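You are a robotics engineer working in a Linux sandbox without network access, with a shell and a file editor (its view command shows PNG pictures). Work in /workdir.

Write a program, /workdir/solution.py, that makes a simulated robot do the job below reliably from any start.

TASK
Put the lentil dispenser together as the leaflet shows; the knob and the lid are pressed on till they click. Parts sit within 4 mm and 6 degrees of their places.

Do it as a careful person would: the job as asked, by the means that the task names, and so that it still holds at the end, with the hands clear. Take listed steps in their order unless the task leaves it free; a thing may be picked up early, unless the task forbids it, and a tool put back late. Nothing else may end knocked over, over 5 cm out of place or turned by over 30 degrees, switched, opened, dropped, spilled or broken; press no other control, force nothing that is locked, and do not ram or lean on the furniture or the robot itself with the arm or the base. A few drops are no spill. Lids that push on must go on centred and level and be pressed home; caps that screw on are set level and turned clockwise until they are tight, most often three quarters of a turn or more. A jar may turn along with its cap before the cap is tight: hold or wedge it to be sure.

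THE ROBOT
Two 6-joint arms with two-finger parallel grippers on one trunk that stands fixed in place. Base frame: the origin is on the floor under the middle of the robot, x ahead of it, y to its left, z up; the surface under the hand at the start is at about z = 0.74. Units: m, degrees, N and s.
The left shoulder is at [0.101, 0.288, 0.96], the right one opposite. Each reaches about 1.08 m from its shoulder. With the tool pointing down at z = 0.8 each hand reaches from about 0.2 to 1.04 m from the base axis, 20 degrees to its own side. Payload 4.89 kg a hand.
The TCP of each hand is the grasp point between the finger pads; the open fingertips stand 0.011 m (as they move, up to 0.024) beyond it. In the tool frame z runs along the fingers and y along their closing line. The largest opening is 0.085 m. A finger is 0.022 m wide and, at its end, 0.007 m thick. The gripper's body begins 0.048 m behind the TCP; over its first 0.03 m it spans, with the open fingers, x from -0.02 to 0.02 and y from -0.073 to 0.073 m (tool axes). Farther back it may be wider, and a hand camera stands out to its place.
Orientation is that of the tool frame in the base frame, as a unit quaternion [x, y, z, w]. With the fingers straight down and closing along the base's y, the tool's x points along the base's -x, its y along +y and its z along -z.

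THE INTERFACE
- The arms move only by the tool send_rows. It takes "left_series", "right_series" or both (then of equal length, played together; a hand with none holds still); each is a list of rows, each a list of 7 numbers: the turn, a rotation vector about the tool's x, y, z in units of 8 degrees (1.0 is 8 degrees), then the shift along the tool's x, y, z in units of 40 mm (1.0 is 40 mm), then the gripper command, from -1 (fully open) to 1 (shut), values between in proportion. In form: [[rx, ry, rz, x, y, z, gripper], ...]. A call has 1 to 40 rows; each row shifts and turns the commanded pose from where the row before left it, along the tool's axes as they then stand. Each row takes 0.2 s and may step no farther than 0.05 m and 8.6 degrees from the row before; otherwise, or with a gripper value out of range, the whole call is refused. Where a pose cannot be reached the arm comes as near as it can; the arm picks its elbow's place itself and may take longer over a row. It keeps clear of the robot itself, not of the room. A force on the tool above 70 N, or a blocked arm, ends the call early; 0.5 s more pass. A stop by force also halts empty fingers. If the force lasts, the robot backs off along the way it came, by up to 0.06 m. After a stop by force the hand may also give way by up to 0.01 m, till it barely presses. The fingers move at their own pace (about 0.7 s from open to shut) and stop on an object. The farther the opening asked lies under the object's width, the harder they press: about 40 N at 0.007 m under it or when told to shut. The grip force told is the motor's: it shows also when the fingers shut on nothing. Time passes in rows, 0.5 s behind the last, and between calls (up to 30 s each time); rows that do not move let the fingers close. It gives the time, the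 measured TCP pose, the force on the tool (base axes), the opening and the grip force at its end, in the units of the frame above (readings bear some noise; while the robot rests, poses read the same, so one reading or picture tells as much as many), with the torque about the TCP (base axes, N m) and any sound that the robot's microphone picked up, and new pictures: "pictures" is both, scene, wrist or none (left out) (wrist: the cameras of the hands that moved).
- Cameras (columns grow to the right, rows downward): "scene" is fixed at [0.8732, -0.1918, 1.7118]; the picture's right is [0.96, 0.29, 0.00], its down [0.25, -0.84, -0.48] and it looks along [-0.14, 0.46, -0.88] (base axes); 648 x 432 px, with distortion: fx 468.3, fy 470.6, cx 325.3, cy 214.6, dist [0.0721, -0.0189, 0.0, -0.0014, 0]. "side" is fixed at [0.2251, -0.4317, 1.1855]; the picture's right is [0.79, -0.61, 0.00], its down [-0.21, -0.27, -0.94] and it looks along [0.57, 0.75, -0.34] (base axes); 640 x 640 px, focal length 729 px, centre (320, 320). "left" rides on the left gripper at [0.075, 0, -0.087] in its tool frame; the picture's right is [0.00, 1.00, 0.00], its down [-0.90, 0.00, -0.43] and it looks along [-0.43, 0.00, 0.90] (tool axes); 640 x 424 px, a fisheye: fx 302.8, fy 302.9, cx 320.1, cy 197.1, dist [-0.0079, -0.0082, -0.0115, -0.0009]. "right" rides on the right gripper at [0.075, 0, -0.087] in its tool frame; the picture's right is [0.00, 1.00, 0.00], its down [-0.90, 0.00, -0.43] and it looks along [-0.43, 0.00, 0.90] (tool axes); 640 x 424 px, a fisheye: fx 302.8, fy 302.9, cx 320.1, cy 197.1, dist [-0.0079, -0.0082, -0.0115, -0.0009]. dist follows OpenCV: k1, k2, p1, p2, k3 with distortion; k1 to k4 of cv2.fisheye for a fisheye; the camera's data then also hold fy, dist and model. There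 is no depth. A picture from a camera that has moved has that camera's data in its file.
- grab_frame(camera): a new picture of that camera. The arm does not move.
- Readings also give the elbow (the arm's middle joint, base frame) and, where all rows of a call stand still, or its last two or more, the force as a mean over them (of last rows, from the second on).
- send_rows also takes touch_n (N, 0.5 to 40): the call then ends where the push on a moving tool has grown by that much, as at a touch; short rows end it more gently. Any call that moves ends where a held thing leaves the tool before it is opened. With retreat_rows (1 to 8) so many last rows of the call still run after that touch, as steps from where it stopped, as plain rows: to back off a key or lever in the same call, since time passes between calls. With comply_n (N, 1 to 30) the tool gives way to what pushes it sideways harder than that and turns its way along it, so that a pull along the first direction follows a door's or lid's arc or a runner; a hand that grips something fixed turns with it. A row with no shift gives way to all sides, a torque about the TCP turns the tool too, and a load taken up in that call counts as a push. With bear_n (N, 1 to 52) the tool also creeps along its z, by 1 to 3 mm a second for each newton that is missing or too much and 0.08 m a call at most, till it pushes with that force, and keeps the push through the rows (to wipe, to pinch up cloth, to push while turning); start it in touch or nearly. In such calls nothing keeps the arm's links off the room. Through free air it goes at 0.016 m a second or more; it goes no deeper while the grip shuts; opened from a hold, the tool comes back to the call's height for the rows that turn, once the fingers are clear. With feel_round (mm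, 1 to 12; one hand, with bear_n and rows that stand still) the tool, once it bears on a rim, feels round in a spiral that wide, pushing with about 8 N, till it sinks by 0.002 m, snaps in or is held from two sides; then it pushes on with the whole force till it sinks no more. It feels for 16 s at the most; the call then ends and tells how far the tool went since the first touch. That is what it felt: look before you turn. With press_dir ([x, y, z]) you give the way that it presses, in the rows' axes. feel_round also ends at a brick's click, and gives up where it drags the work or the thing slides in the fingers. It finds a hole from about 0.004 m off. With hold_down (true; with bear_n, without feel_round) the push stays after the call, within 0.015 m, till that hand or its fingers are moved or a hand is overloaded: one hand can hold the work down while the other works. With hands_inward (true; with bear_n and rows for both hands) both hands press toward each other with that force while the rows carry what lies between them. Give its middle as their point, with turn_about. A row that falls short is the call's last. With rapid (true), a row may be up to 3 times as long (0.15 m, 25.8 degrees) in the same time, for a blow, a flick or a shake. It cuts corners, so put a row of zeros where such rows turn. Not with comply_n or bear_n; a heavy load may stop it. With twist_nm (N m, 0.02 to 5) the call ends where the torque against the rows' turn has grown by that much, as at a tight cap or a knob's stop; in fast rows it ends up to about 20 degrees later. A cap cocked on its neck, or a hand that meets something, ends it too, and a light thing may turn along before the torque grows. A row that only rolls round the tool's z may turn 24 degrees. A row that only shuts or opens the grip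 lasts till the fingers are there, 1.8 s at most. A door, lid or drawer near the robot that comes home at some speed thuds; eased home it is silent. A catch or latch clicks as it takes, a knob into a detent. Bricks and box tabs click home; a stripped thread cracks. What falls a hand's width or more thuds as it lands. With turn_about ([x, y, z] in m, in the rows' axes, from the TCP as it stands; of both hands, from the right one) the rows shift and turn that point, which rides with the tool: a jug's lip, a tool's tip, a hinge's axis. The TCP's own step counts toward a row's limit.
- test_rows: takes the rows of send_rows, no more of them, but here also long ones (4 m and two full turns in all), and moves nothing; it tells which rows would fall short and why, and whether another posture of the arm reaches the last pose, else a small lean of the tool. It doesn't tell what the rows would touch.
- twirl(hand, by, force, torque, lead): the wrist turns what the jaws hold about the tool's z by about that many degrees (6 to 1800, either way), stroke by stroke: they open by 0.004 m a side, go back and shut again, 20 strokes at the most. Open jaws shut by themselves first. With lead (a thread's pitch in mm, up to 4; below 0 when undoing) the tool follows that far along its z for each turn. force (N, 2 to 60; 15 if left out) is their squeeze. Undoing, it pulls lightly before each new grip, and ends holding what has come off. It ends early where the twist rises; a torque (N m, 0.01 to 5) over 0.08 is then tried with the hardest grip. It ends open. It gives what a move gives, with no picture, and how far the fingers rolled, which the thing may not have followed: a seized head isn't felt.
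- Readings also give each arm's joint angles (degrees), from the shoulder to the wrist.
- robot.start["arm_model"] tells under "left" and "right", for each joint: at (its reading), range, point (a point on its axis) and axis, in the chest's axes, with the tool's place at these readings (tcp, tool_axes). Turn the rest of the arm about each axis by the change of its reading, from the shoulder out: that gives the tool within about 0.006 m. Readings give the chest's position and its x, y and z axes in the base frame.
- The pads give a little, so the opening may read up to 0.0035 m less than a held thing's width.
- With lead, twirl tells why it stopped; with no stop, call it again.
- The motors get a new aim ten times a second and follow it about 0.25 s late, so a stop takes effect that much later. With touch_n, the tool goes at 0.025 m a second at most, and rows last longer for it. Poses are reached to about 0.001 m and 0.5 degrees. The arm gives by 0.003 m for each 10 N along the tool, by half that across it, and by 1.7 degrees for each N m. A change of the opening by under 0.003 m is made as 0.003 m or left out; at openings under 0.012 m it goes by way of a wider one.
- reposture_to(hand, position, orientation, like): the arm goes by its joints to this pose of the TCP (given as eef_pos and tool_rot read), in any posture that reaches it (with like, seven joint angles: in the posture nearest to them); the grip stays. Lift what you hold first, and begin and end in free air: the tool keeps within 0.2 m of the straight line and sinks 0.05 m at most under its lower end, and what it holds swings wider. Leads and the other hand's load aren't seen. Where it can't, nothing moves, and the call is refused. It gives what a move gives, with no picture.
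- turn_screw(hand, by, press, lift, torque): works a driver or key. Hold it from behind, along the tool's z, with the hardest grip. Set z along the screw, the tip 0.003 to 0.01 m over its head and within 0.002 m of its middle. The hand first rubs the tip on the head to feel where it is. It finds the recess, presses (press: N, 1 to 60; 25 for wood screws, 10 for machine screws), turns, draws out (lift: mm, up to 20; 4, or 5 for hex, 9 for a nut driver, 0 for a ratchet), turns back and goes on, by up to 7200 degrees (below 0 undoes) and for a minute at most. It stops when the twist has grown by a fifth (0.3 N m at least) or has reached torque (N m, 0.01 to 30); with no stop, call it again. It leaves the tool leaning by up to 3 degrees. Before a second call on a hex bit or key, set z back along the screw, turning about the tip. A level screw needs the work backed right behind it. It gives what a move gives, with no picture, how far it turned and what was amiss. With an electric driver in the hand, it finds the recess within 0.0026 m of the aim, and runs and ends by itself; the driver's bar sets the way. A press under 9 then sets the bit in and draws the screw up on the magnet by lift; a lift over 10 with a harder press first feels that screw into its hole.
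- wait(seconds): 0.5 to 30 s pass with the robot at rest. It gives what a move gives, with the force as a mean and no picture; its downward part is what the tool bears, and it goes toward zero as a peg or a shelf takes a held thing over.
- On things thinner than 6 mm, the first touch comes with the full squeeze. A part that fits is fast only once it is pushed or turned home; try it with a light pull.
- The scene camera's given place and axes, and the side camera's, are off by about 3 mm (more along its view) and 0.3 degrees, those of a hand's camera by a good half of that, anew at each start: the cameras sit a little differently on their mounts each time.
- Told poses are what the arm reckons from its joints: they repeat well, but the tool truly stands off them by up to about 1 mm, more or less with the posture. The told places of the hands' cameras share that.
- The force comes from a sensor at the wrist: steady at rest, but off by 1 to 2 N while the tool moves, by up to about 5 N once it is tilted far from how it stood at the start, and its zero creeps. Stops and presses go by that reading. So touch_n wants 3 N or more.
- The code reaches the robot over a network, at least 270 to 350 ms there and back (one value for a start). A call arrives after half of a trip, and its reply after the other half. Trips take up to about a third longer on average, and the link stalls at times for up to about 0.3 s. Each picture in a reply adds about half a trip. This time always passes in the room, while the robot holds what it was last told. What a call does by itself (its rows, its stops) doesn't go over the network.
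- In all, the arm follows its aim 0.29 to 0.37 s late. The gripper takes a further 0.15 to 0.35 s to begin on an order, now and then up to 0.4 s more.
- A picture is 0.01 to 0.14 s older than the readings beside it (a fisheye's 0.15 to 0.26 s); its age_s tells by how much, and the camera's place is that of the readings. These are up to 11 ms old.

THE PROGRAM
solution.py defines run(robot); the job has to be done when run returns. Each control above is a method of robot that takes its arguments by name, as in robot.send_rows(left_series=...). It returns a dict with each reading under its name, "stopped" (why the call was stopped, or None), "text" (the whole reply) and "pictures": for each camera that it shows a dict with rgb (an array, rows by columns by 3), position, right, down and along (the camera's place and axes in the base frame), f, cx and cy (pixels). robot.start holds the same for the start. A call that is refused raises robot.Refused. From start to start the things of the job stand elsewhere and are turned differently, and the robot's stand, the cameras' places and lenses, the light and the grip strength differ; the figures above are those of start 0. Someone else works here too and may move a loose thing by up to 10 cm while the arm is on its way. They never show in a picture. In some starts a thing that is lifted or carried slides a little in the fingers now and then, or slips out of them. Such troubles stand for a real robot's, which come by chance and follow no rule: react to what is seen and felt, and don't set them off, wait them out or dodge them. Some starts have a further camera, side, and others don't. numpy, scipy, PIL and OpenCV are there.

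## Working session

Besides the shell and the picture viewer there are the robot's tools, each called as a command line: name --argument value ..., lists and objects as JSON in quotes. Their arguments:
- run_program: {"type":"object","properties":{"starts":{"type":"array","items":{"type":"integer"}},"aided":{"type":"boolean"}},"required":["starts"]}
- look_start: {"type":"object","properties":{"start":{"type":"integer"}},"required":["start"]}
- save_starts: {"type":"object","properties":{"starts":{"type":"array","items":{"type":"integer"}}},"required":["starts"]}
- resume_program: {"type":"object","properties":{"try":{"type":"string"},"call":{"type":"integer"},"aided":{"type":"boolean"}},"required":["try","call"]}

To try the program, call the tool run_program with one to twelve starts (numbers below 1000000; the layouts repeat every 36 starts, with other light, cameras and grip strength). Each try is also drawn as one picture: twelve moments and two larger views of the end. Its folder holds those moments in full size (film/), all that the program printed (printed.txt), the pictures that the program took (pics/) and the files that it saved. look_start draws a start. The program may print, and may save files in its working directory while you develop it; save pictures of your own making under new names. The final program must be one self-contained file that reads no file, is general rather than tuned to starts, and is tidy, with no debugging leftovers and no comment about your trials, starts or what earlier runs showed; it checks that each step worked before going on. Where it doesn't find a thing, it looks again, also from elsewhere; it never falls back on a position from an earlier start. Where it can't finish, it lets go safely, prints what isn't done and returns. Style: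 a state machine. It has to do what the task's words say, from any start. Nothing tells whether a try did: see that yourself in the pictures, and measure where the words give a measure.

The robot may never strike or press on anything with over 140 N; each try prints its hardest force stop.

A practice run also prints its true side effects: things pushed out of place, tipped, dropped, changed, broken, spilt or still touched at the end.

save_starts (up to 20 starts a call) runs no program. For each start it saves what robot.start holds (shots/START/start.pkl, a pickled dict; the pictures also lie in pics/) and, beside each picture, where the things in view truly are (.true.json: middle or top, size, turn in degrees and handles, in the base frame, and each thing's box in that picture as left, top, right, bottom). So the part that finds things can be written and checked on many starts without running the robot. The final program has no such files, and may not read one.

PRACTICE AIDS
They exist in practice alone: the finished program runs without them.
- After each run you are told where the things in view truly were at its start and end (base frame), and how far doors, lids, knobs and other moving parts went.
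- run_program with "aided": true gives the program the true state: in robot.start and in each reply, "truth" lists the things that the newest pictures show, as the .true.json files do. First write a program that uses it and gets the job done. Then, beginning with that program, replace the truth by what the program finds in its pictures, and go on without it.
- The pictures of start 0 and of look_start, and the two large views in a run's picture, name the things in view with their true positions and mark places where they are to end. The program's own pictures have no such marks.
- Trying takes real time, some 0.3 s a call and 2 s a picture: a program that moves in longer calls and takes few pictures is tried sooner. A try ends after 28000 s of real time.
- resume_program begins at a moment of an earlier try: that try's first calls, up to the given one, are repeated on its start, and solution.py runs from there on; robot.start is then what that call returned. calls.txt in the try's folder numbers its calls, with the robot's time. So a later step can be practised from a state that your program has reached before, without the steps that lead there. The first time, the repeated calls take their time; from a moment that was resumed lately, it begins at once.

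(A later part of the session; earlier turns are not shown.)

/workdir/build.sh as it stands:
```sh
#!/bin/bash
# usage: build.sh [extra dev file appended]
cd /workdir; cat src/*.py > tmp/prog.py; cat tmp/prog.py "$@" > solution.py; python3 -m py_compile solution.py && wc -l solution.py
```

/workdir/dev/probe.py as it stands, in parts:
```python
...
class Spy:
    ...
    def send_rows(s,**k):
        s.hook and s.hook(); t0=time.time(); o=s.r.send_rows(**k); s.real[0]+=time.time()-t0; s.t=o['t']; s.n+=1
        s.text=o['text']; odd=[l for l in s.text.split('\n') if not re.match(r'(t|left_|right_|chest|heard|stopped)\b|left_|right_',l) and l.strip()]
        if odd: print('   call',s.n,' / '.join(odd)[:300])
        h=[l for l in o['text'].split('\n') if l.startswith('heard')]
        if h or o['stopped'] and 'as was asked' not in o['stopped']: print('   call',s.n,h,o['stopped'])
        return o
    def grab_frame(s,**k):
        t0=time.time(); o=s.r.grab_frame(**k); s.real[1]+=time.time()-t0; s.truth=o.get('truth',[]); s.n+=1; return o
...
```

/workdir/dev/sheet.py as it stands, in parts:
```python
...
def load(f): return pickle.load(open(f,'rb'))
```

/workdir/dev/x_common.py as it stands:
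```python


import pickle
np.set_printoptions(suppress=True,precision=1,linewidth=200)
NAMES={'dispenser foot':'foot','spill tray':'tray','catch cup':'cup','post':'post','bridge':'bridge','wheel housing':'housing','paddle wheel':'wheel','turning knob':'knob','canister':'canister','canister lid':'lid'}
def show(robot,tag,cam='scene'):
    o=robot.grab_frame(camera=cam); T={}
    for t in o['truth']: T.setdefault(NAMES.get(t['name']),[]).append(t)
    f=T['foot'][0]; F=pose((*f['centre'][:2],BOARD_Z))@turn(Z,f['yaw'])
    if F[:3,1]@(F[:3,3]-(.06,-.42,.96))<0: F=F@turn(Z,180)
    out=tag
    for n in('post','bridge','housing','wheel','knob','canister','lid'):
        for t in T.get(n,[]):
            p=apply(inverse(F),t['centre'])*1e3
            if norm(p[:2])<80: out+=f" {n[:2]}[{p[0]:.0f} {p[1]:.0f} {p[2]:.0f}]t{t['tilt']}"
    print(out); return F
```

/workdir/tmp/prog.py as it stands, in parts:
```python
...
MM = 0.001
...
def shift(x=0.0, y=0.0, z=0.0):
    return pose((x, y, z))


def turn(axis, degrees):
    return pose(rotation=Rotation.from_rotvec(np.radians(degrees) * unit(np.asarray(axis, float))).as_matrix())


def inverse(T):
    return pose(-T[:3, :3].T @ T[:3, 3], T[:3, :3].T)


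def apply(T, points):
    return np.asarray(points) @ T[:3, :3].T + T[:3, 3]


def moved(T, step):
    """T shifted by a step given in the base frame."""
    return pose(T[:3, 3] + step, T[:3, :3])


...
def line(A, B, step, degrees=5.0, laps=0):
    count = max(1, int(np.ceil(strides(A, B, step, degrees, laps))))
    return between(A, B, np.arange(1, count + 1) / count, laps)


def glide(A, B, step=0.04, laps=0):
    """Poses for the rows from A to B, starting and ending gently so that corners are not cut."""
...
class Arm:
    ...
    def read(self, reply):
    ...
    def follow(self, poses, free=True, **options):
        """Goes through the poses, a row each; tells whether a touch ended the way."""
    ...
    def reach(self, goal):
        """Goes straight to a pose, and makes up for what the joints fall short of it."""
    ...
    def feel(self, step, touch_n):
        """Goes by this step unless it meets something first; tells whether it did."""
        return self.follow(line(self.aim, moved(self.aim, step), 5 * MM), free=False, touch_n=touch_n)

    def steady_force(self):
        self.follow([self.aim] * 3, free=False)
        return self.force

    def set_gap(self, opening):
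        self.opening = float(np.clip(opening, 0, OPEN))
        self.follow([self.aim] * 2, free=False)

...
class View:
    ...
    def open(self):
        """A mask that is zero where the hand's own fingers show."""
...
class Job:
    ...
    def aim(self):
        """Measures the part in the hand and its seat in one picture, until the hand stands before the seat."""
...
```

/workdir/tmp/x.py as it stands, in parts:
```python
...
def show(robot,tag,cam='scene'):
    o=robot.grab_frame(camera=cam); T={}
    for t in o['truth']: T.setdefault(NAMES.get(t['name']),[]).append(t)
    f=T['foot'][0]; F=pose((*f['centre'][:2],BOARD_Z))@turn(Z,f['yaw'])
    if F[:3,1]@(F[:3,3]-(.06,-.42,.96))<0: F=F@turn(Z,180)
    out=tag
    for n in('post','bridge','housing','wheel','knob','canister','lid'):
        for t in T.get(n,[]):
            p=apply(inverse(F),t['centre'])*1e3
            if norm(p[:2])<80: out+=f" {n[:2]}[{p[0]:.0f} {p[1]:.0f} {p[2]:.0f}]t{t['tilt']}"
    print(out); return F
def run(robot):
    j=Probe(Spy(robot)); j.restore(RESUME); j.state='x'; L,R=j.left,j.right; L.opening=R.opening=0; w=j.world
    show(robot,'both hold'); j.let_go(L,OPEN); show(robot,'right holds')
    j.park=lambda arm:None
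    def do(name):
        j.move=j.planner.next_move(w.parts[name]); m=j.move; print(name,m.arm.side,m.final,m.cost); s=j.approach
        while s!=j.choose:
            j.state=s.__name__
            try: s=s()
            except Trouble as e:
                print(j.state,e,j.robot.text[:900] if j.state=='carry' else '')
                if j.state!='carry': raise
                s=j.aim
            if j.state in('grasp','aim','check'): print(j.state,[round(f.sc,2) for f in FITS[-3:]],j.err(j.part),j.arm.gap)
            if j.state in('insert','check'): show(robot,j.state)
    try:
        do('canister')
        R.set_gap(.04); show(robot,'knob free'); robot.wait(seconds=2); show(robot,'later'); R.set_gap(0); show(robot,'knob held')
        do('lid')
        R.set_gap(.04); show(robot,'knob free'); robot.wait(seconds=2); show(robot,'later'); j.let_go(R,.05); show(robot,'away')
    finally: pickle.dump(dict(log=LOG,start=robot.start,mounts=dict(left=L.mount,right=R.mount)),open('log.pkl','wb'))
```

resume_program --try "017_start24" --call 220 --aided true

```text
start 24: the program crashed; ended at 512 s after 54 calls; force stops 0; side effects: dispenser knob is still touched; canister is still touched; canister lid is still touched; picture: runs/020_start24/film.png
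truly, at the start (base frame, m): dispenser foot middle [0.7, 0.319, 0.772], turned 124.0 degrees; spill tray middle [0.85, 0.437, 0.762], turned 100.0 degrees; catch cup middle [0.763, 0.6, 0.777], turned 19.0 degrees; post middle [0.699, 0.455, 0.798], turned -90.0 degrees; post middle [0.699, 0.515, 0.798], turned -90.0 degrees; bridge middle [0.876, 0.655, 0.766], turned -118.0 degrees; wheel housing middle [0.871, 0.148, 0.787], turned -43.0 degrees; paddle wheel middle [0.713, 0.185, 0.775], turned -90.0 degrees; canister middle [0.905, 0.0, 0.794], turned -112.0 degrees; turning knob middle [0.689, -0.088, 0.75], turned -162.0 degrees; canister lid middle [0.753, 0.01, 0.769], turned 56.0 degrees; dispenser board middle [0.774, 0.32, 0.758], turned -90.0 degrees; checked napkin middle [0.82, -0.192, 0.761], its own corners [[0.827, -0.146, 0.741], [0.717, -0.17, 0.742], [0.845, -0.199, 0.78], [0.909, -0.246, 0.741]], 27% lying open; door lever middle [0.489, 0.972, 1.021], turned to -0.0 degrees (shut 0.0, open 40.0)
truly, at the end (base frame, m): dispenser foot middle [0.7, 0.319, 0.772], turned 124.0 degrees; spill tray middle [0.7, 0.319, 0.776], turned -56.0 degrees; catch cup middle [0.7, 0.319, 0.795], turned -8.0 degrees; post middle [0.667, 0.366, 0.812], turned -56.0 degrees; post middle [0.731, 0.27, 0.812], turned -56.0 degrees; bridge middle [0.698, 0.317, 0.85], turned 124.0 degrees; wheel housing middle [0.695, 0.314, 0.879], turned -57.0 degrees; paddle wheel middle [0.688, 0.309, 0.886], turned -56.0 degrees; canister middle [0.688, 0.309, 0.939], turned -57.0 degrees; turning knob middle [0.658, 0.29, 0.881], turned 120.0 degrees; canister lid middle [0.698, 0.318, 1.005], turned 123.0 degrees; dispenser board middle [0.774, 0.32, 0.758], turned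 -90.0 degrees; dispenser leaflet middle [1.043, 0.347, 0.873], turned -90.0 degrees
truly, parts that move: door lever turns from 0 (shut) to 40 (open) degrees: -0 at the start, -0 to -0 on the way, -0 at the end
[58 -0 56]t1 br[1 -1 94]t0 ho[1 -1 123]t0 wh[1 -6 131]t90 kn[-1 -42 131]t90 ca[1 -2 184]t0
   call 251 left joints allow a turn about the tool's z of: [200.0, -140.0]
   call 252 left joints allow a turn about the tool's z of: [210.0, -140.0]
the canister is in its place
check [np.float64(0.47), np.float64(0.47), np.float64(0.67)] cani[-0.8 -0.2  0. ] y-57 t0 0.0848
check po[-58 0 56]t0 po[58 -0 56]t0 br[-0 0 94]t0 ho[-0 0 123]t0 wh[0 -5 131]t90 kn[0 -41 131]t90 ca[0 -1 184]t0
   call 254 right joints allow a turn about the tool's z of: [170.0, -180.0]
knob free po[-57 -1 56]t3 po[58 -2 56]t2 br[-0 -4 94]t8 ho[-0 -7 123]t8 wh[1 -16 130]t98 kn[-0 -52 125]t98 ca[0 -16 183]t8
later po[-57 -1 56]t3 po[58 -2 56]t2 br[-0 -4 94]t8 ho[-0 -7 123]t8 wh[1 -16 130]t98 kn[-0 -52 125]t98 ca[0 -16 183]t8
   call 255 right joints allow a turn about the tool's z of: [170.0, -180.0]
knob held po[-57 -1 56]t2 po[59 -1 56]t2 br[1 -3 94]t8 ho[1 -7 123]t8 wh[1 -15 130]t98 kn[-0 -52 125]t98 ca[2 -16 183]t8
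lid left True 0.0017410968413654208
   call 256 left joints allow a turn about the tool's z of: [160.0, -180.0]
   call 258 left joints allow a turn about the tool's z of: [160.0, -180.0]
   call 259 left joints allow a turn about the tool's z of: [160.0, -180.0]
   call 261 left joints allow a turn about the tool's z of: [160.0, -180.0]
   call 262 left joints allow a turn about the tool's z of: [160.0, -180.0]
   call 263 left joints allow a turn about the tool's z of: [160.0, -180.0]
   call 264 left joints allow a turn about the tool's z of: [160.0, -180.0]
grasp [np.float64(0.67), np.float64(0.89), np.float64(0.83)] lid[-0.9 -0.7 -0.4] y56 t0 0.024
   call 265 left joints allow a turn about the tool's z of: [200.0, -140.0]
aim the dispenser is not where it stood 
Traceback (most recent call last):
  File "solution.py", line 2063, in run
    do('lid')
    ~~^^^^^^^
  File "solution.py", line 2053, in do
    try: s=s()
           ~^^
  File "solution.py", line 1798, in aim
    self.measure_dispenser(view, 2 if arm is self.left else 4)
    ~~~~~~~~~~~~~~~~~~~~~~^^^^^^^^^^^^^^^^^^^^^^^^^^^^^^^^^^^^
  File "solution.py", line 1626, in measure_dispenser
    raise Trouble('the dispenser is not where it stood')
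<run_path>.Trouble: the dispenser is not where it stood
```

```bash
cd /workdir; sed -i 's/and l.strip()\]/and l.strip() and "joints allow" not in l]/' dev/probe.py; grep -v "joints allow" runs/020_start24/printed.txt | head -40 | cut -c1-420
```

```text
both hold po[-58 0 56]t0 po[58 -0 56]t0 br[-0 0 94]t0 ho[-0 0 123]t0 wh[0 -5 131]t91 kn[0 -41 131]t91
right holds po[-58 0 56]t0 po[58 -0 56]t0 br[-0 0 94]t0 ho[-0 0 123]t0 wh[0 -5 131]t91 kn[0 -41 131]t91
canister left True 1.1315974630489896
grasp [np.float64(0.78), np.float64(0.56)] cani[-0.9 -0.7 -0.1] y-112 t0 0.076
carry the left hand did not get where it was sent t: 452.0
left_eef_pos: [0.6929, 0.3178, 1.0114]
left_tool_rot: [-0.283, 0.95, 0.037, 0.125]
left_contact_force: [-1.1, -1.0, -0.5]
left_wrist_torque: [0.14, -0.1, 0.0]
left_finger_gap: 0.076
left_grip_force: 42.5
left_joint angles: [0.2, 16.2, 0.0, 95.5, 124.3, 98.1, 32.5]
left_elbow: [0.1791, 0.4131, 1.368]
right_eef_pos: [0.6474, 0.2835, 0.8952]
right_tool_rot: [-0.249, 0.831, 0.142, 0.476]
right_contact_force: [0.7, 0.1, -0.8]
right_wrist_torque: [-0.05, 0.02, -0.18]
right_finger_gap: 0.0284
right_grip_force: 42.7
right_joint angles: [44.2, 57.6, 0.0, 73.2, 189.9, 99.5, 5.6]
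right_elbow: [0.3119, -0.165, 1.188]
chest position: [0.0001, 0.0002, 0.96]
chest axes: [[1.0, 0.0, 0.0], [0.0, 1.0, 0.0], [0.0, 0.0, 1.0]]
aim [np.float64(0.61), np.float64(0.61), np.float64(0.47)] cani[-0.5 -0.9  0.4] y-56 t0 0.076
     press 0.7:1/1 0.7:4/0 0.6:9/1 0.5:1/2 lat [-0.1 -0.8  0.5]
insert po[-58 0 56]t0 po[58 -0 56]t1 br[1 -1 94]t0 ho[1 -1 123]t0 wh[1 -6 131]t90 kn[-1 -42 131]t90 ca[1 -2 184]t0
the canister is in its place
check [np.float64(0.47), np.float64(0.47), np.float64(0.67)] cani[-0.8 -0.2  0. ] y-57 t0 0.0848
check po[-58 0 56]t0 po[58 -0 56]t0 br[-0 0 94]t0 ho[-0 0 123]t0 wh[0 -5 131]t90 kn[0 -41 131]t90 ca[0 -1 184]t0
knob free po[-57 -1 56]t3 po[58 -2 56]t2 br[-0 -4 94]t8 ho[-0 -7 123]t8 wh[1 -16 130]t98 kn[-0 -52 125]t98 ca[0 -16 183]t8
later po[-57 -1 56]t3 po[58 -2 56]t2 br[-0 -4 94]t8 ho[-0 -7 123]t8 wh[1 -16 130]t98 kn[-0 -52 125]t98 ca[0 -16 183]t8
knob held po[-57 -1 56]t2 po[59 -1 56]t2 br[1 -3 94]t8 ho[1 -7 123]t8 wh[1 -15 130]t98 kn[-0 -52 125]t98 ca[2 -16 183]t8
lid left True 0.0017410968413654208
grasp [np.float64(0.67), np.float64(0.89), np.float64(0.83)] lid[-0.9 -0.7 -0.4] y56 t0 0.024
aim the dispenser is not where it stood 
Traceback (most recent call last):
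```

```bash
cd /workdir; python3 - <<'E'
s=open('tmp/x2.py').read()
s=s.replace("        R.set_gap(.04); show(robot,'knob free'); robot.wait(seconds=2); show(robot,'later'); R.set_gap(0); show(robot,'knob held')\n","").replace(",j.robot.text[:900] if j.state=='carry' else ''","")
open('tmp/x2.py','w').write(s)
E
cat dev/x_common.py tmp/x2.py > tmp/x.py; ./build.sh dev/probe.py tmp/resume_tail.py tmp/x.py
```

```text
2064 solution.py
```

resume_program --try "017_start24" --call 220 --aided true

```text
start 24: the program ran to its end; ended at 529 s after 66 calls; force stops 0; side effects: none; picture: runs/021_start24/film.png
truly, at the start (base frame, m): dispenser foot middle [0.7, 0.319, 0.772], turned 124.0 degrees; spill tray middle [0.85, 0.437, 0.762], turned 100.0 degrees; catch cup middle [0.763, 0.6, 0.777], turned 19.0 degrees; post middle [0.699, 0.455, 0.798], turned -90.0 degrees; post middle [0.699, 0.515, 0.798], turned -90.0 degrees; bridge middle [0.876, 0.655, 0.766], turned -118.0 degrees; wheel housing middle [0.871, 0.148, 0.787], turned -43.0 degrees; paddle wheel middle [0.713, 0.185, 0.775], turned -90.0 degrees; canister middle [0.905, 0.0, 0.794], turned -112.0 degrees; turning knob middle [0.689, -0.088, 0.75], turned -162.0 degrees; canister lid middle [0.753, 0.01, 0.769], turned 56.0 degrees; dispenser board middle [0.774, 0.32, 0.758], turned -90.0 degrees; checked napkin middle [0.82, -0.192, 0.761], its own corners [[0.827, -0.146, 0.741], [0.717, -0.17, 0.742], [0.845, -0.199, 0.78], [0.909, -0.246, 0.741]], 27% lying open; door lever middle [0.489, 0.972, 1.021], turned to -0.0 degrees (shut 0.0, open 40.0)
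truly, at the end (base frame, m): dispenser foot middle [0.7, 0.319, 0.772], turned 124.0 degrees; spill tray middle [0.7, 0.319, 0.776], turned -56.0 degrees; catch cup middle [0.7, 0.319, 0.795], turned -8.0 degrees; post middle [0.666, 0.366, 0.812], turned -56.0 degrees; post middle [0.73, 0.27, 0.812], turned -56.0 degrees; bridge middle [0.696, 0.316, 0.85], turned 124.0 degrees; wheel housing middle [0.691, 0.313, 0.879], turned -56.0 degrees; paddle wheel middle [0.683, 0.307, 0.885], turned -55.0 degrees; canister middle [0.681, 0.306, 0.938], turned -56.0 degrees; turning knob middle [0.654, 0.288, 0.878], turned 120.0 degrees; canister lid middle [0.674, 0.302, 0.983], turned 123.0 degrees; dispenser board middle [0.774, 0.32, 0.758], turned -90.0 degrees; dispenser leaflet middle [1.043, 0.347, 0.873], turned -90.0 degrees
truly, parts that move: door lever turns from 0 (shut) to 40 (open) degrees: -0 at the start, -0 to -0 on the way, -0 at the end
both hold po[-58 0 56]t0 po[58 -0 56]t0 br[-0 0 94]t0 ho[-0 0 123]t0 wh[0 -5 131]t91 kn[0 -41 131]t91
right holds po[-58 0 56]t0 po[58 -0 56]t0 br[-0 0 94]t0 ho[-0 0 123]t0 wh[0 -5 131]t91 kn[0 -41 131]t91
canister left True 1.1315974630489896
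   call 226 left hand out of reach, approached as far as the arm can: row 9 (row 9: the arm would meet the other arm; short by 0.005 m and 0.0 degrees)
grasp [np.float64(0.75), np.float64(0.59)] cani[-0.8 -0.8  0.3] y-112 t0 0.076
carry the left hand did not get where it was sent
aim [np.float64(0.58), np.float64(0.59), np.float64(0.5)] cani[-0.6 -1.1 -0.3] y-57 t1 0.076
     press -0.4:1/1 -0.6:5/1 -0.4:2/1 lat [ 0.8  0.8 -0.4]
insert po[-58 0 56]t0 po[58 -0 56]t0 br[1 -1 94]t0 ho[-0 0 123]t0 wh[0 -5 131]t90 kn[0 -41 131]t90 ca[0 -1 184]t1
the canister is in its place
check [np.float64(0.5), np.float64(0.47), np.float64(0.67)] cani[-0.9 -0.3 -0.1] y-57 t0 0.0848
check po[-58 0 56]t0 po[58 -0 56]t0 br[-0 0 94]t0 ho[-0 0 123]t0 wh[0 -5 131]t90 kn[0 -41 131]t90 ca[0 -1 184]t0
lid left True 0.0018091608303314687
grasp [np.float64(0.67), np.float64(0.91), np.float64(0.89)] lid[-0.6 -0.6 -0.3] y56 t0 0.024
aim [np.float64(0.8), np.float64(0.8), np.float64(0.61)] lid[-0.1 -0.9 -1.5] y123 t0 0.024
   call 268 ['heard: snap'] None
     press -0.1:2/0 -0.3:5/0 -0.6:11/1 -0.8:15/1 -1.9:19/0! -2.0:21/0! -1.5:2/1! lat [ 0.1 -0.7 -1.5]
insert po[-57 1 56]t0 po[58 1 56]t0 br[1 0 94]t1 ho[1 -1 123]t1 wh[0 -5 131]t90 kn[-1 -42 131]t90 ca[1 -3 184]t1 li[1 -4 230]t1
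the lid is in its place
check [np.float64(0.61), np.float64(0.68), np.float64(0.91)] lid[-2.1 -1.2 -0.6] y123 t0 0.0484
check po[-58 0 56]t0 po[58 1 56]t0 br[-0 0 94]t0 ho[-0 0 123]t0 wh[0 -5 131]t90 kn[0 -41 131]t90 ca[0 -1 184]t0 li[0 -1 230]t0
knob free po[-57 -1 56]t3 po[58 -2 56]t3 br[-0 -4 94]t8 ho[1 -8 123]t8 wh[0 -17 130]t98 kn[-1 -53 125]t98 ca[0 -16 183]t8 li[-0 -22 229]t8
later po[-57 -1 56]t3 po[58 -2 56]t3 br[-0 -4 94]t8 ho[1 -8 123]t8 wh[0 -17 130]t98 kn[-1 -53 125]t98 ca[0 -16 183]t8 li[-0 -22 229]t8
away po[-58 -2 56]t4 po[57 -3 56]t4 br[0 -5 94]t11 ho[-0 -11 123]t11 wh[0 -21 129]t101 kn[-0 -55 122]t101 ca[0 -23 182]t11 li[-0 -31 227]t11
```

```bash
cd /workdir; tail -22 runs/021_start24/calls.txt | tr '\n' ';'
cat > tmp/x3.py <<'E'
def run(robot):
    L,R=Arm(robot,'left'),Arm(robot,'right'); L.opening=R.opening=0
    F=show(robot,'both'); R.set_gap(.05); R.follow(glide(R.aim,R.aim@shift(z=-.07),.02)); show(robot,'left holds'); home=L.tool; back=F[:3,1]; print(L.steady_force())
    for d in (0,2,4,7,11,16):
        L.reach(moved(home,back*d*MM)); L.feel(-4*MM*Z,3); f=L.steady_force(); show(robot,f'{d} held {f}')
        L.set_gap(.03); show(robot,f'{d} free'); F=show(robot,'   ')
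        o=robot.grab_frame(camera='scene'); t=[t for t in o['truth'] if t['name']=='canister lid'][0]
        off=apply(inverse(F),t['centre'])[1]
        if abs(off-d*MM)>.003:
            L.set_gap(.05); tilt=t['tilt']*np.sign(-off); G=F@shift(y=off*1.04)@shift(z=.235)@turn(X,tilt)@shift(z=-.235)@inverse(F)@home
            L.reach(G)
        L.set_gap(0); print(L.gap); L.reach(home); L.feel(-4*MM*Z,3)
E
cat dev/x_common.py tmp/x3.py > tmp/x.py; ./build.sh tmp/x.py
```

```text
265 499.4 s send_rows;266 500.8 s send_rows;267 502.4 s send_rows;268 504.3 s send_rows;269 505.7 s send_rows;270 507.1 s send_rows;271 508.4 s send_rows;272 509.8 s send_rows;273 511.0 s send_rows;274 512.6 s send_rows;275 512.9 s grab_frame;276 514.9 s send_rows;277 517.3 s send_rows;278 517.6 s grab_frame;279 518.3 s grab_frame;280 520.3 s send_rows;281 520.6 s grab_frame;282 523.7 s wait;283 524.1 s grab_frame;284 526.0 s send_rows;285 528.4 s send_rows;286 528.7 s grab_frame;1979 solution.py
```

resume_program --try "021_start24" --call 274 --aided true

```text
start 24: the program ran to its end; ended at 680 s after 125 calls; force stops 0; side effects: canister lid is still touched; picture: runs/022_start24/film.png
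truly, at the start (base frame, m): dispenser foot middle [0.7, 0.319, 0.772], turned 124.0 degrees; spill tray middle [0.85, 0.437, 0.762], turned 100.0 degrees; catch cup middle [0.763, 0.6, 0.777], turned 19.0 degrees; post middle [0.699, 0.455, 0.798], turned -90.0 degrees; post middle [0.699, 0.515, 0.798], turned -90.0 degrees; bridge middle [0.876, 0.655, 0.766], turned -118.0 degrees; wheel housing middle [0.871, 0.148, 0.787], turned -43.0 degrees; paddle wheel middle [0.713, 0.185, 0.775], turned -90.0 degrees; canister middle [0.905, 0.0, 0.794], turned -112.0 degrees; turning knob middle [0.689, -0.088, 0.75], turned -162.0 degrees; canister lid middle [0.753, 0.01, 0.769], turned 56.0 degrees; dispenser board middle [0.774, 0.32, 0.758], turned -90.0 degrees; checked napkin middle [0.82, -0.192, 0.761], its own corners [[0.827, -0.146, 0.741], [0.717, -0.17, 0.742], [0.845, -0.199, 0.78], [0.909, -0.246, 0.741]], 27% lying open; door lever middle [0.489, 0.972, 1.021], turned to -0.0 degrees (shut 0.0, open 40.0)
truly, at the end (base frame, m): dispenser foot middle [0.7, 0.319, 0.772], turned 124.0 degrees; spill tray middle [0.7, 0.319, 0.776], turned -56.0 degrees; catch cup middle [0.7, 0.319, 0.795], turned -8.0 degrees; post middle [0.668, 0.367, 0.812], turned -56.0 degrees; post middle [0.733, 0.271, 0.812], turned -56.0 degrees; bridge middle [0.7, 0.318, 0.85], turned 124.0 degrees; wheel housing middle [0.698, 0.316, 0.879], turned -56.0 degrees; paddle wheel middle [0.69, 0.312, 0.886], turned -55.0 degrees; canister middle [0.692, 0.313, 0.94], turned -56.0 degrees; turning knob middle [0.66, 0.292, 0.883], turned 122.0 degrees; canister lid middle [0.689, 0.311, 0.985], turned 123.0 degrees; dispenser board middle [0.774, 0.32, 0.758], turned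 -90.0 degrees; dispenser leaflet middle [1.043, 0.347, 0.873], turned -90.0 degrees
truly, parts that move: door lever turns from 0 (shut) to 40 (open) degrees: -0 at the start, -0 to -0 on the way, -0 at the end
0.7] po[-58 0 56]t0 po[58 -0 56]t0 br[1 -1 94]t1 ho[0 -1 123]t1 wh[1 -6 131]t91 kn[0 -42 130]t91 ca[1 -3 184]t1 li[1 -4 229]t1
0 free po[-57 -1 56]t3 po[58 -2 56]t3 br[1 -4 94]t8 ho[1 -8 123]t8 wh[0 -14 130]t98 kn[-1 -49 125]t98 ca[0 -16 183]t8 li[1 -22 229]t8
    po[-57 -1 56]t3 po[58 -2 56]t3 br[1 -4 94]t8 ho[1 -8 123]t8 wh[0 -14 130]t98 kn[-1 -49 125]t98 ca[0 -16 183]t8 li[1 -22 229]t8
0.024
2 held [0.2 0.  1.9] po[-58 0 56]t0 po[58 1 56]t0 br[-0 0 94]t3 ho[0 -1 123]t3 wh[-0 -7 131]t93 kn[-0 -43 129]t93 ca[0 -5 184]t3 li[1 -8 229]t3
2 free po[-58 -1 56]t2 po[58 -2 56]t2 br[1 -3 94]t8 ho[1 -6 123]t8 wh[-0 -13 130]t98 kn[-1 -49 125]t98 ca[0 -16 183]t8 li[1 -22 228]t8
    po[-58 -1 56]t2 po[58 -2 56]t2 br[1 -3 94]t8 ho[1 -6 123]t8 wh[-0 -13 130]t98 kn[-1 -49 125]t98 ca[0 -16 183]t8 li[1 -22 228]t8
0.024
4 held [-0.8 -0.2 -0.5] po[-58 0 56]t0 po[58 1 56]t0 br[-0 0 94]t2 ho[0 -1 123]t2 wh[1 -6 131]t92 kn[0 -42 130]t92 ca[-0 -4 184]t2 li[0 -5 230]t2
4 free po[-58 0 56]t1 po[59 -1 56]t1 br[0 -1 94]t8 ho[1 -6 123]t8 wh[0 -12 130]t98 kn[0 -48 125]t98 ca[-0 -14 183]t8 li[0 -21 229]t8
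    po[-58 0 56]t1 po[59 -1 56]t1 br[0 -1 94]t8 ho[1 -6 123]t8 wh[0 -12 130]t98 kn[0 -48 125]t98 ca[-0 -14 183]t8 li[0 -21 229]t8
0.024
7 held [-0.6  0.2  1.1] po[-58 0 56]t1 po[58 -0 56]t0 br[-0 0 94]t1 ho[0 -1 123]t1 wh[-0 -7 131]t91 kn[-0 -43 130]t91 ca[-0 -4 184]t1 li[-1 -4 229]t1
7 free po[-57 -1 56]t3 po[58 -2 56]t3 br[-0 -4 94]t7 ho[1 -8 123]t7 wh[-0 -14 130]t97 kn[-0 -50 125]t97 ca[0 -16 183]t7 li[-0 -22 229]t7
    po[-57 -1 56]t3 po[58 -2 56]t3 br[1 -4 94]t7 ho[1 -8 123]t7 wh[-0 -14 130]t97 kn[-0 -50 125]t97 ca[0 -16 183]t7 li[-0 -22 229]t7
0.024
11 held [-0.8 -0.2  0.3] po[-59 1 56]t1 po[58 1 56]t1 br[-1 1 94]t0 ho[-1 1 123]t0 wh[-1 -5 131]t90 kn[-1 -41 131]t90 ca[-1 1 184]t0 li[-1 1 230]t0
11 free po[-57 -1 56]t3 po[58 -2 56]t3 br[1 -3 94]t6 ho[1 -6 123]t6 wh[0 -14 130]t96 kn[-1 -49 126]t96 ca[-0 -13 184]t6 li[-0 -18 229]t6
    po[-57 -1 56]t3 po[58 -2 56]t3 br[-0 -4 94]t6 ho[1 -6 123]t6 wh[0 -14 130]t96 kn[-1 -49 126]t96 ca[0 -14 184]t6 li[-0 -18 229]t6
0.024
16 held [-0.3 -0.3  0.5] po[-58 2 56]t1 po[58 1 56]t1 br[1 1 94]t1 ho[1 1 123]t1 wh[-0 -7 131]t89 kn[-0 -43 132]t89 ca[1 1 184]t1 li[0 2 230]t1
16 free po[-58 -1 56]t2 po[58 -2 56]t2 br[1 -3 94]t6 ho[1 -6 123]t6 wh[-1 -15 130]t96 kn[-1 -51 126]t96 ca[0 -14 184]t6 li[-0 -18 229]t6
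    po[-58 -1 56]t2 po[58 -2 56]t2 br[1 -3 94]t6 ho[1 -6 123]t6 wh[-1 -15 130]t96 kn[-1 -51 126]t96 ca[0 -14 184]t6 li[-0 -18 229]t6
0.024
```

```bash
cd /workdir; python3 - <<'E'
import json,glob
for t in json.load(open(glob.glob('/workdir/shots/24/pics/*scene*.true.json')[0])) if True else []:
    print(t if isinstance(t,str) else {k:t[k] for k in t if k in('name','size')})
E
cat > tmp/x4.py <<'E'
def run(robot):
    L,R=Arm(robot,'left'),Arm(robot,'right'); L.opening=R.opening=0
    L.set_gap(.045); F=show(robot,'right holds'); T=L.tool@turn(Z,90); L.follow(glide(L.aim,T)); L.reach(T); L.set_gap(0)
    R.set_gap(.05); R.follow(glide(R.aim,R.aim@shift(z=-.09),.02)); show(robot,'left holds'); home=L.tool; print(L.steady_force(),home[:3,1]@F[:3,1])
    for a,b in ((0,0),(.7,.7),(1.4,1.4),(2,2),(3,3),(3.5,3.5),(0,2),(3,0),(3,-3)):
        G=F@shift(z=.014)@turn(X,-a)@shift(z=.084)@turn(X,a-b)@shift(z=-.098)@inverse(F)@home
        L.reach(G); L.feel(-3*MM*Z,3); show(robot,f'{a},{b} held')
        L.set_gap(.038); robot.wait(seconds=1.5); show(robot,'     free'); L.set_gap(0)
E
cat dev/x_common.py tmp/x4.py > tmp/x.py; sed -i "s/for n in('post','bridge','housing','wheel','knob','canister','lid'):/for n in('post','bridge','housing','knob','lid'):/" tmp/x.py; ./build.sh tmp/x.py
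```

```text
time_s
things
1975 solution.py
```

resume_program --try "021_start24" --call 274 --aided true

```text
start 24: the program ran to its end; ended at 643 s after 90 calls; force stops 0; side effects: canister lid is still touched; picture: runs/023_start24/film.png
truly, at the start (base frame, m): dispenser foot middle [0.7, 0.319, 0.772], turned 124.0 degrees; spill tray middle [0.85, 0.437, 0.762], turned 100.0 degrees; catch cup middle [0.763, 0.6, 0.777], turned 19.0 degrees; post middle [0.699, 0.455, 0.798], turned -90.0 degrees; post middle [0.699, 0.515, 0.798], turned -90.0 degrees; bridge middle [0.876, 0.655, 0.766], turned -118.0 degrees; wheel housing middle [0.871, 0.148, 0.787], turned -43.0 degrees; paddle wheel middle [0.713, 0.185, 0.775], turned -90.0 degrees; canister middle [0.905, 0.0, 0.794], turned -112.0 degrees; turning knob middle [0.689, -0.088, 0.75], turned -162.0 degrees; canister lid middle [0.753, 0.01, 0.769], turned 56.0 degrees; dispenser board middle [0.774, 0.32, 0.758], turned -90.0 degrees; checked napkin middle [0.82, -0.192, 0.761], its own corners [[0.827, -0.146, 0.741], [0.717, -0.17, 0.742], [0.845, -0.199, 0.78], [0.909, -0.246, 0.741]], 27% lying open; door lever middle [0.489, 0.972, 1.021], turned to -0.0 degrees (shut 0.0, open 40.0)
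truly, at the end (base frame, m): dispenser foot middle [0.7, 0.319, 0.772], turned 124.0 degrees; spill tray middle [0.7, 0.319, 0.776], turned -56.0 degrees; catch cup middle [0.7, 0.319, 0.795], turned -8.0 degrees; post middle [0.668, 0.367, 0.812], turned -56.0 degrees; post middle [0.732, 0.271, 0.812], turned -56.0 degrees; bridge middle [0.699, 0.318, 0.85], turned 124.0 degrees; wheel housing middle [0.698, 0.317, 0.879], turned -56.0 degrees; paddle wheel middle [0.694, 0.314, 0.887], turned -56.0 degrees; canister middle [0.696, 0.316, 0.94], turned -56.0 degrees; turning knob middle [0.664, 0.295, 0.886], turned 123.0 degrees; canister lid middle [0.695, 0.315, 0.985], turned 123.0 degrees; dispenser board middle [0.774, 0.32, 0.758], turned -90.0 degrees; dispenser leaflet middle [1.043, 0.347, 0.873], turned -90.0 degrees
truly, parts that move: door lever turns from 0 (shut) to 40 (open) degrees: -0 at the start, -0 to -0 on the way, -0 at the end
right holds po[-58 0 56]t0 po[58 -0 56]t0 br[-0 0 94]t0 ho[-0 0 123]t0 kn[0 -41 131]t90 li[0 -1 230]t0
left holds po[-58 0 56]t0 po[58 1 56]t0 br[1 1 94]t2 ho[-0 0 123]t2 kn[0 -41 130]t92 li[-0 -4 230]t2
[-0.8  0.4  1.1] 0.9999197353574628
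0,0 held po[-58 0 56]t0 po[58 1 56]t0 br[1 1 94]t2 ho[-0 0 123]t2 kn[-1 -42 130]t92 li[-0 -4 230]t2
     free po[-57 -1 56]t3 po[58 -2 56]t3 br[-0 -4 94]t3 ho[0 -5 123]t3 kn[-0 -47 129]t93 li[-0 -11 229]t3
0.7,0.7 held po[-57 1 56]t0 po[58 1 56]t0 br[1 1 94]t1 ho[1 1 123]t1 kn[0 -41 130]t91 li[0 -1 230]t1
     free po[-58 0 56]t0 po[58 -0 56]t0 br[1 1 94]t0 ho[-0 0 123]t0 kn[0 -41 131]t90 li[0 -1 230]t0
1.4,1.4 held po[-59 1 56]t0 po[58 1 56]t0 br[1 1 94]t0 ho[1 1 123]t0 kn[-0 -40 131]t90 li[1 1 230]t0
     free po[-58 -1 56]t1 po[59 -1 56]t1 br[0 -1 94]t2 ho[1 -3 123]t2 kn[-0 -43 130]t92 li[1 -6 229]t2
2,2 held po[-58 2 56]t1 po[58 1 56]t1 br[0 2 94]t1 ho[0 2 123]t1 kn[0 -39 131]t89 li[1 3 230]t1
     free po[-58 0 56]t0 po[58 -0 56]t0 br[-0 0 94]t1 ho[-0 0 123]t1 kn[0 -41 130]t91 li[1 -3 230]t1
3,3 held po[-59 1 56]t1 po[58 -0 56]t1 br[-0 1 94]t3 ho[-1 3 123]t3 kn[-1 -38 133]t87 li[-1 6 229]t3
     free po[-58 0 56]t0 po[58 -0 56]t0 br[1 1 94]t0 ho[-0 0 123]t0 kn[-1 -40 131]t90 li[-0 0 230]t0
3.5,3.5 held po[-58 2 56]t3 po[58 2 56]t4 br[1 4 94]t2 ho[-0 5 123]t2 kn[0 -35 132]t88 li[0 9 229]t2
     free po[-58 2 56]t3 po[58 2 56]t3 br[1 4 94]t3 ho[0 6 123]t3 kn[-0 -35 133]t87 li[1 12 229]t3
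0,2 held po[-58 0 56]t0 po[59 -1 56]t0 br[1 -1 94]t1 ho[1 -1 123]t1 kn[0 -41 131]t89 li[1 0 230]t1
     free po[-58 0 56]t0 po[58 -0 56]t0 br[-0 0 94]t0 ho[-0 0 123]t0 kn[0 -41 131]t90 li[0 -1 230]t0
3,0 held po[-58 2 56]t2 po[57 1 56]t2 br[0 4 94]t1 ho[0 2 123]t1 kn[-0 -38 130]t91 li[-0 0 230]t1
     free po[-58 -1 56]t1 po[58 -2 56]t1 br[0 -1 94]t2 ho[1 -3 123]t2 kn[-0 -43 129]t92 li[-0 -7 229]t2
3,-3 held po[-58 2 56]t0 po[58 1 56]t0 br[1 1 94]t3 ho[1 -1 123]t3 kn[0 -42 129]t93 li[1 -7 229]t3
     free po[-57 -1 56]t3 po[58 -2 56]t3 br[-0 -4 94]t4 ho[-0 -6 123]t4 kn[-0 -47 128]t94 li[-0 -14 229]t4
```

```bash
cd /workdir
cat > tmp/x5.py <<'E'
def run(robot):
    L,R=Arm(robot,'left'),Arm(robot,'right'); L.opening=R.opening=0
    L.set_gap(.045); F=show(robot,'right holds'); T=L.tool@turn(Z,90); L.follow(glide(L.aim,T)); L.reach(T); L.set_gap(0)
    R.set_gap(.05); R.follow(glide(R.aim,R.aim@shift(z=-.09),.02)); home=moved(L.tool,F[:3,1]*2*MM-Z*MM); back=F[:3,1]
    def go(a,b):
        G=F@shift(z=.014)@turn(X,-a)@shift(z=.084)@turn(X,a-b)@shift(z=-.098)@inverse(F)@home
        L.follow([*line(L.aim,G,3*MM,1.5),G],free=False); return f'{L.force}'
    for v in ([],[(0,5)],[(3.5,9)])*3:
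        f=go(-3,-9)+''.join(go(*p) for p in v)+go(1.8,1.8); show(robot,f'{v} {f}')
        L.set_gap(.034); L.follow(line(L.aim,moved(L.aim,-back*7*MM),.3*MM),free=False)
        L.set_gap(.05); robot.wait(seconds=1.5); show(robot,'     free'); go(0,0); L.set_gap(0)
E
cat dev/x_common.py tmp/x5.py > tmp/x.py; sed -i "s/for n in('post','bridge','housing','wheel','knob','canister','lid'):/for n in('post','bridge','knob','lid'):/" tmp/x.py; ./build.sh tmp/x.py
```

```text
1978 solution.py
```

resume_program --try "021_start24" --call 274 --aided true

```text
start 24: the program ran to its end; ended at 759 s after 106 calls; force stops 0; side effects: canister lid is still touched; picture: runs/024_start24/film.png
truly, at the start (base frame, m): dispenser foot middle [0.7, 0.319, 0.772], turned 124.0 degrees; spill tray middle [0.85, 0.437, 0.762], turned 100.0 degrees; catch cup middle [0.763, 0.6, 0.777], turned 19.0 degrees; post middle [0.699, 0.455, 0.798], turned -90.0 degrees; post middle [0.699, 0.515, 0.798], turned -90.0 degrees; bridge middle [0.876, 0.655, 0.766], turned -118.0 degrees; wheel housing middle [0.871, 0.148, 0.787], turned -43.0 degrees; paddle wheel middle [0.713, 0.185, 0.775], turned -90.0 degrees; canister middle [0.905, 0.0, 0.794], turned -112.0 degrees; turning knob middle [0.689, -0.088, 0.75], turned -162.0 degrees; canister lid middle [0.753, 0.01, 0.769], turned 56.0 degrees; dispenser board middle [0.774, 0.32, 0.758], turned -90.0 degrees; checked napkin middle [0.82, -0.192, 0.761], its own corners [[0.827, -0.146, 0.741], [0.717, -0.17, 0.742], [0.845, -0.199, 0.78], [0.909, -0.246, 0.741]], 27% lying open; door lever middle [0.489, 0.972, 1.021], turned to -0.0 degrees (shut 0.0, open 40.0)
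truly, at the end (base frame, m): dispenser foot middle [0.7, 0.319, 0.772], turned 124.0 degrees; spill tray middle [0.7, 0.319, 0.776], turned -56.0 degrees; catch cup middle [0.7, 0.319, 0.795], turned -8.0 degrees; post middle [0.668, 0.367, 0.812], turned -56.0 degrees; post middle [0.732, 0.271, 0.812], turned -56.0 degrees; bridge middle [0.7, 0.319, 0.85], turned 124.0 degrees; wheel housing middle [0.701, 0.32, 0.879], turned -56.0 degrees; paddle wheel middle [0.697, 0.317, 0.887], turned -57.0 degrees; canister middle [0.701, 0.32, 0.94], turned -56.0 degrees; turning knob middle [0.667, 0.297, 0.887], turned 123.0 degrees; canister lid middle [0.701, 0.32, 0.986], turned 123.0 degrees; dispenser board middle [0.774, 0.32, 0.758], turned -90.0 degrees; dispenser leaflet middle [1.043, 0.347, 0.873], turned -90.0 degrees
truly, parts that move: door lever turns from 0 (shut) to 40 (open) degrees: -0 at the start, -0 to -0 on the way, -0 at the end
right holds po[-58 0 56]t0 po[58 -0 56]t0 br[-0 0 94]t0 kn[0 -41 131]t90 li[0 -1 230]t0
[] [-1.7 -1.7  3.9][-1.3 -1.1  2.7] po[-57 3 56]t4 po[58 2 56]t4 br[1 4 94]t0 kn[1 -37 131]t90 li[1 5 230]t0
     free po[-57 -1 56]t2 po[58 -2 56]t2 br[-0 -4 94]t3 kn[-0 -47 129]t93 li[-0 -11 229]t3
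[(0, 5)] [-0.5  0.2  2.8][-0.2 -0.5  2.8][0.2 0.  0.6] po[-58 2 56]t1 po[58 1 56]t2 br[0 2 94]t1 kn[0 -37 132]t89 li[0 6 230]t1
     free po[-58 0 56]t0 po[58 -0 56]t0 br[1 1 94]t0 kn[0 -41 131]t90 li[-0 0 230]t0
[(3.5, 9)] [0.  0.  1.9][-1.1  0.4  1.9][-0.4  0.1 -0.3] po[-58 2 56]t1 po[58 1 56]t1 br[0 2 94]t2 kn[0 -37 132]t89 li[0 6 230]t2
     free po[-58 0 56]t0 po[59 -1 56]t0 br[1 1 94]t0 kn[0 -41 131]t90 li[-0 0 230]t0
[] [-0.5 -0.9  2.5][-1.3 -0.8  0.8] po[-58 2 56]t2 po[58 2 56]t2 br[1 3 94]t1 kn[0 -37 132]t89 li[0 6 230]t1
     free po[-58 0 56]t0 po[59 -1 56]t0 br[1 -1 94]t1 kn[0 -42 130]t91 li[0 -1 230]t1
[(0, 5)] [-0.3 -0.5  2.3][0.2 0.  2.3][ 0.2  0.  -0.6] po[-58 2 56]t1 po[58 1 56]t1 br[0 2 94]t2 kn[0 -37 132]t88 li[0 7 229]t2
     free po[-58 0 56]t0 po[58 -0 56]t0 br[1 1 94]t0 kn[0 -41 131]t90 li[1 1 230]t0
[(3.5, 9)] [-0.6 -0.3  1.7][-0.6 -0.9 -0.6][ 0.3 -0.4 -0.2] po[-58 2 56]t2 po[58 1 56]t2 br[0 4 94]t1 kn[-0 -36 132]t89 li[0 7 230]t1
     free po[-58 0 56]t0 po[59 -1 56]t0 br[-0 0 94]t0 kn[0 -41 131]t90 li[1 1 230]t0
[] [-0.2 -1.   3.9][-0.5  0.2  0.2] po[-58 2 56]t2 po[57 1 56]t2 br[-1 3 94]t2 kn[-1 -37 132]t88 li[-1 8 230]t2
     free po[-58 0 56]t0 po[58 -0 56]t0 br[1 -1 94]t0 kn[0 -41 131]t90 li[-0 0 230]t0
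[(0, 5)] [-0.6 -0.2  1.2][-0.2  0.  -0.7][-0.1  0.  -0.6] po[-58 2 56]t2 po[58 1 56]t1 br[1 3 94]t2 kn[-0 -36 132]t88 li[-0 9 229]t2
     free po[-58 0 56]t0 po[58 -0 56]t0 br[1 1 94]t0 kn[-0 -40 131]t90 li[-1 1 230]t0
[(3.5, 9)] [-0.8  0.1  3. ][-1.2 -0.3 -0.2][ 0.7 -0.5  0.3] po[-58 2 56]t2 po[58 1 56]t2 br[0 2 94]t2 kn[-1 -37 132]t88 li[-0 9 229]t2
     free po[-58 0 56]t0 po[58 -0 56]t0 br[-0 0 94]t0 kn[-0 -40 131]t90 li[-0 1 230]t0
```

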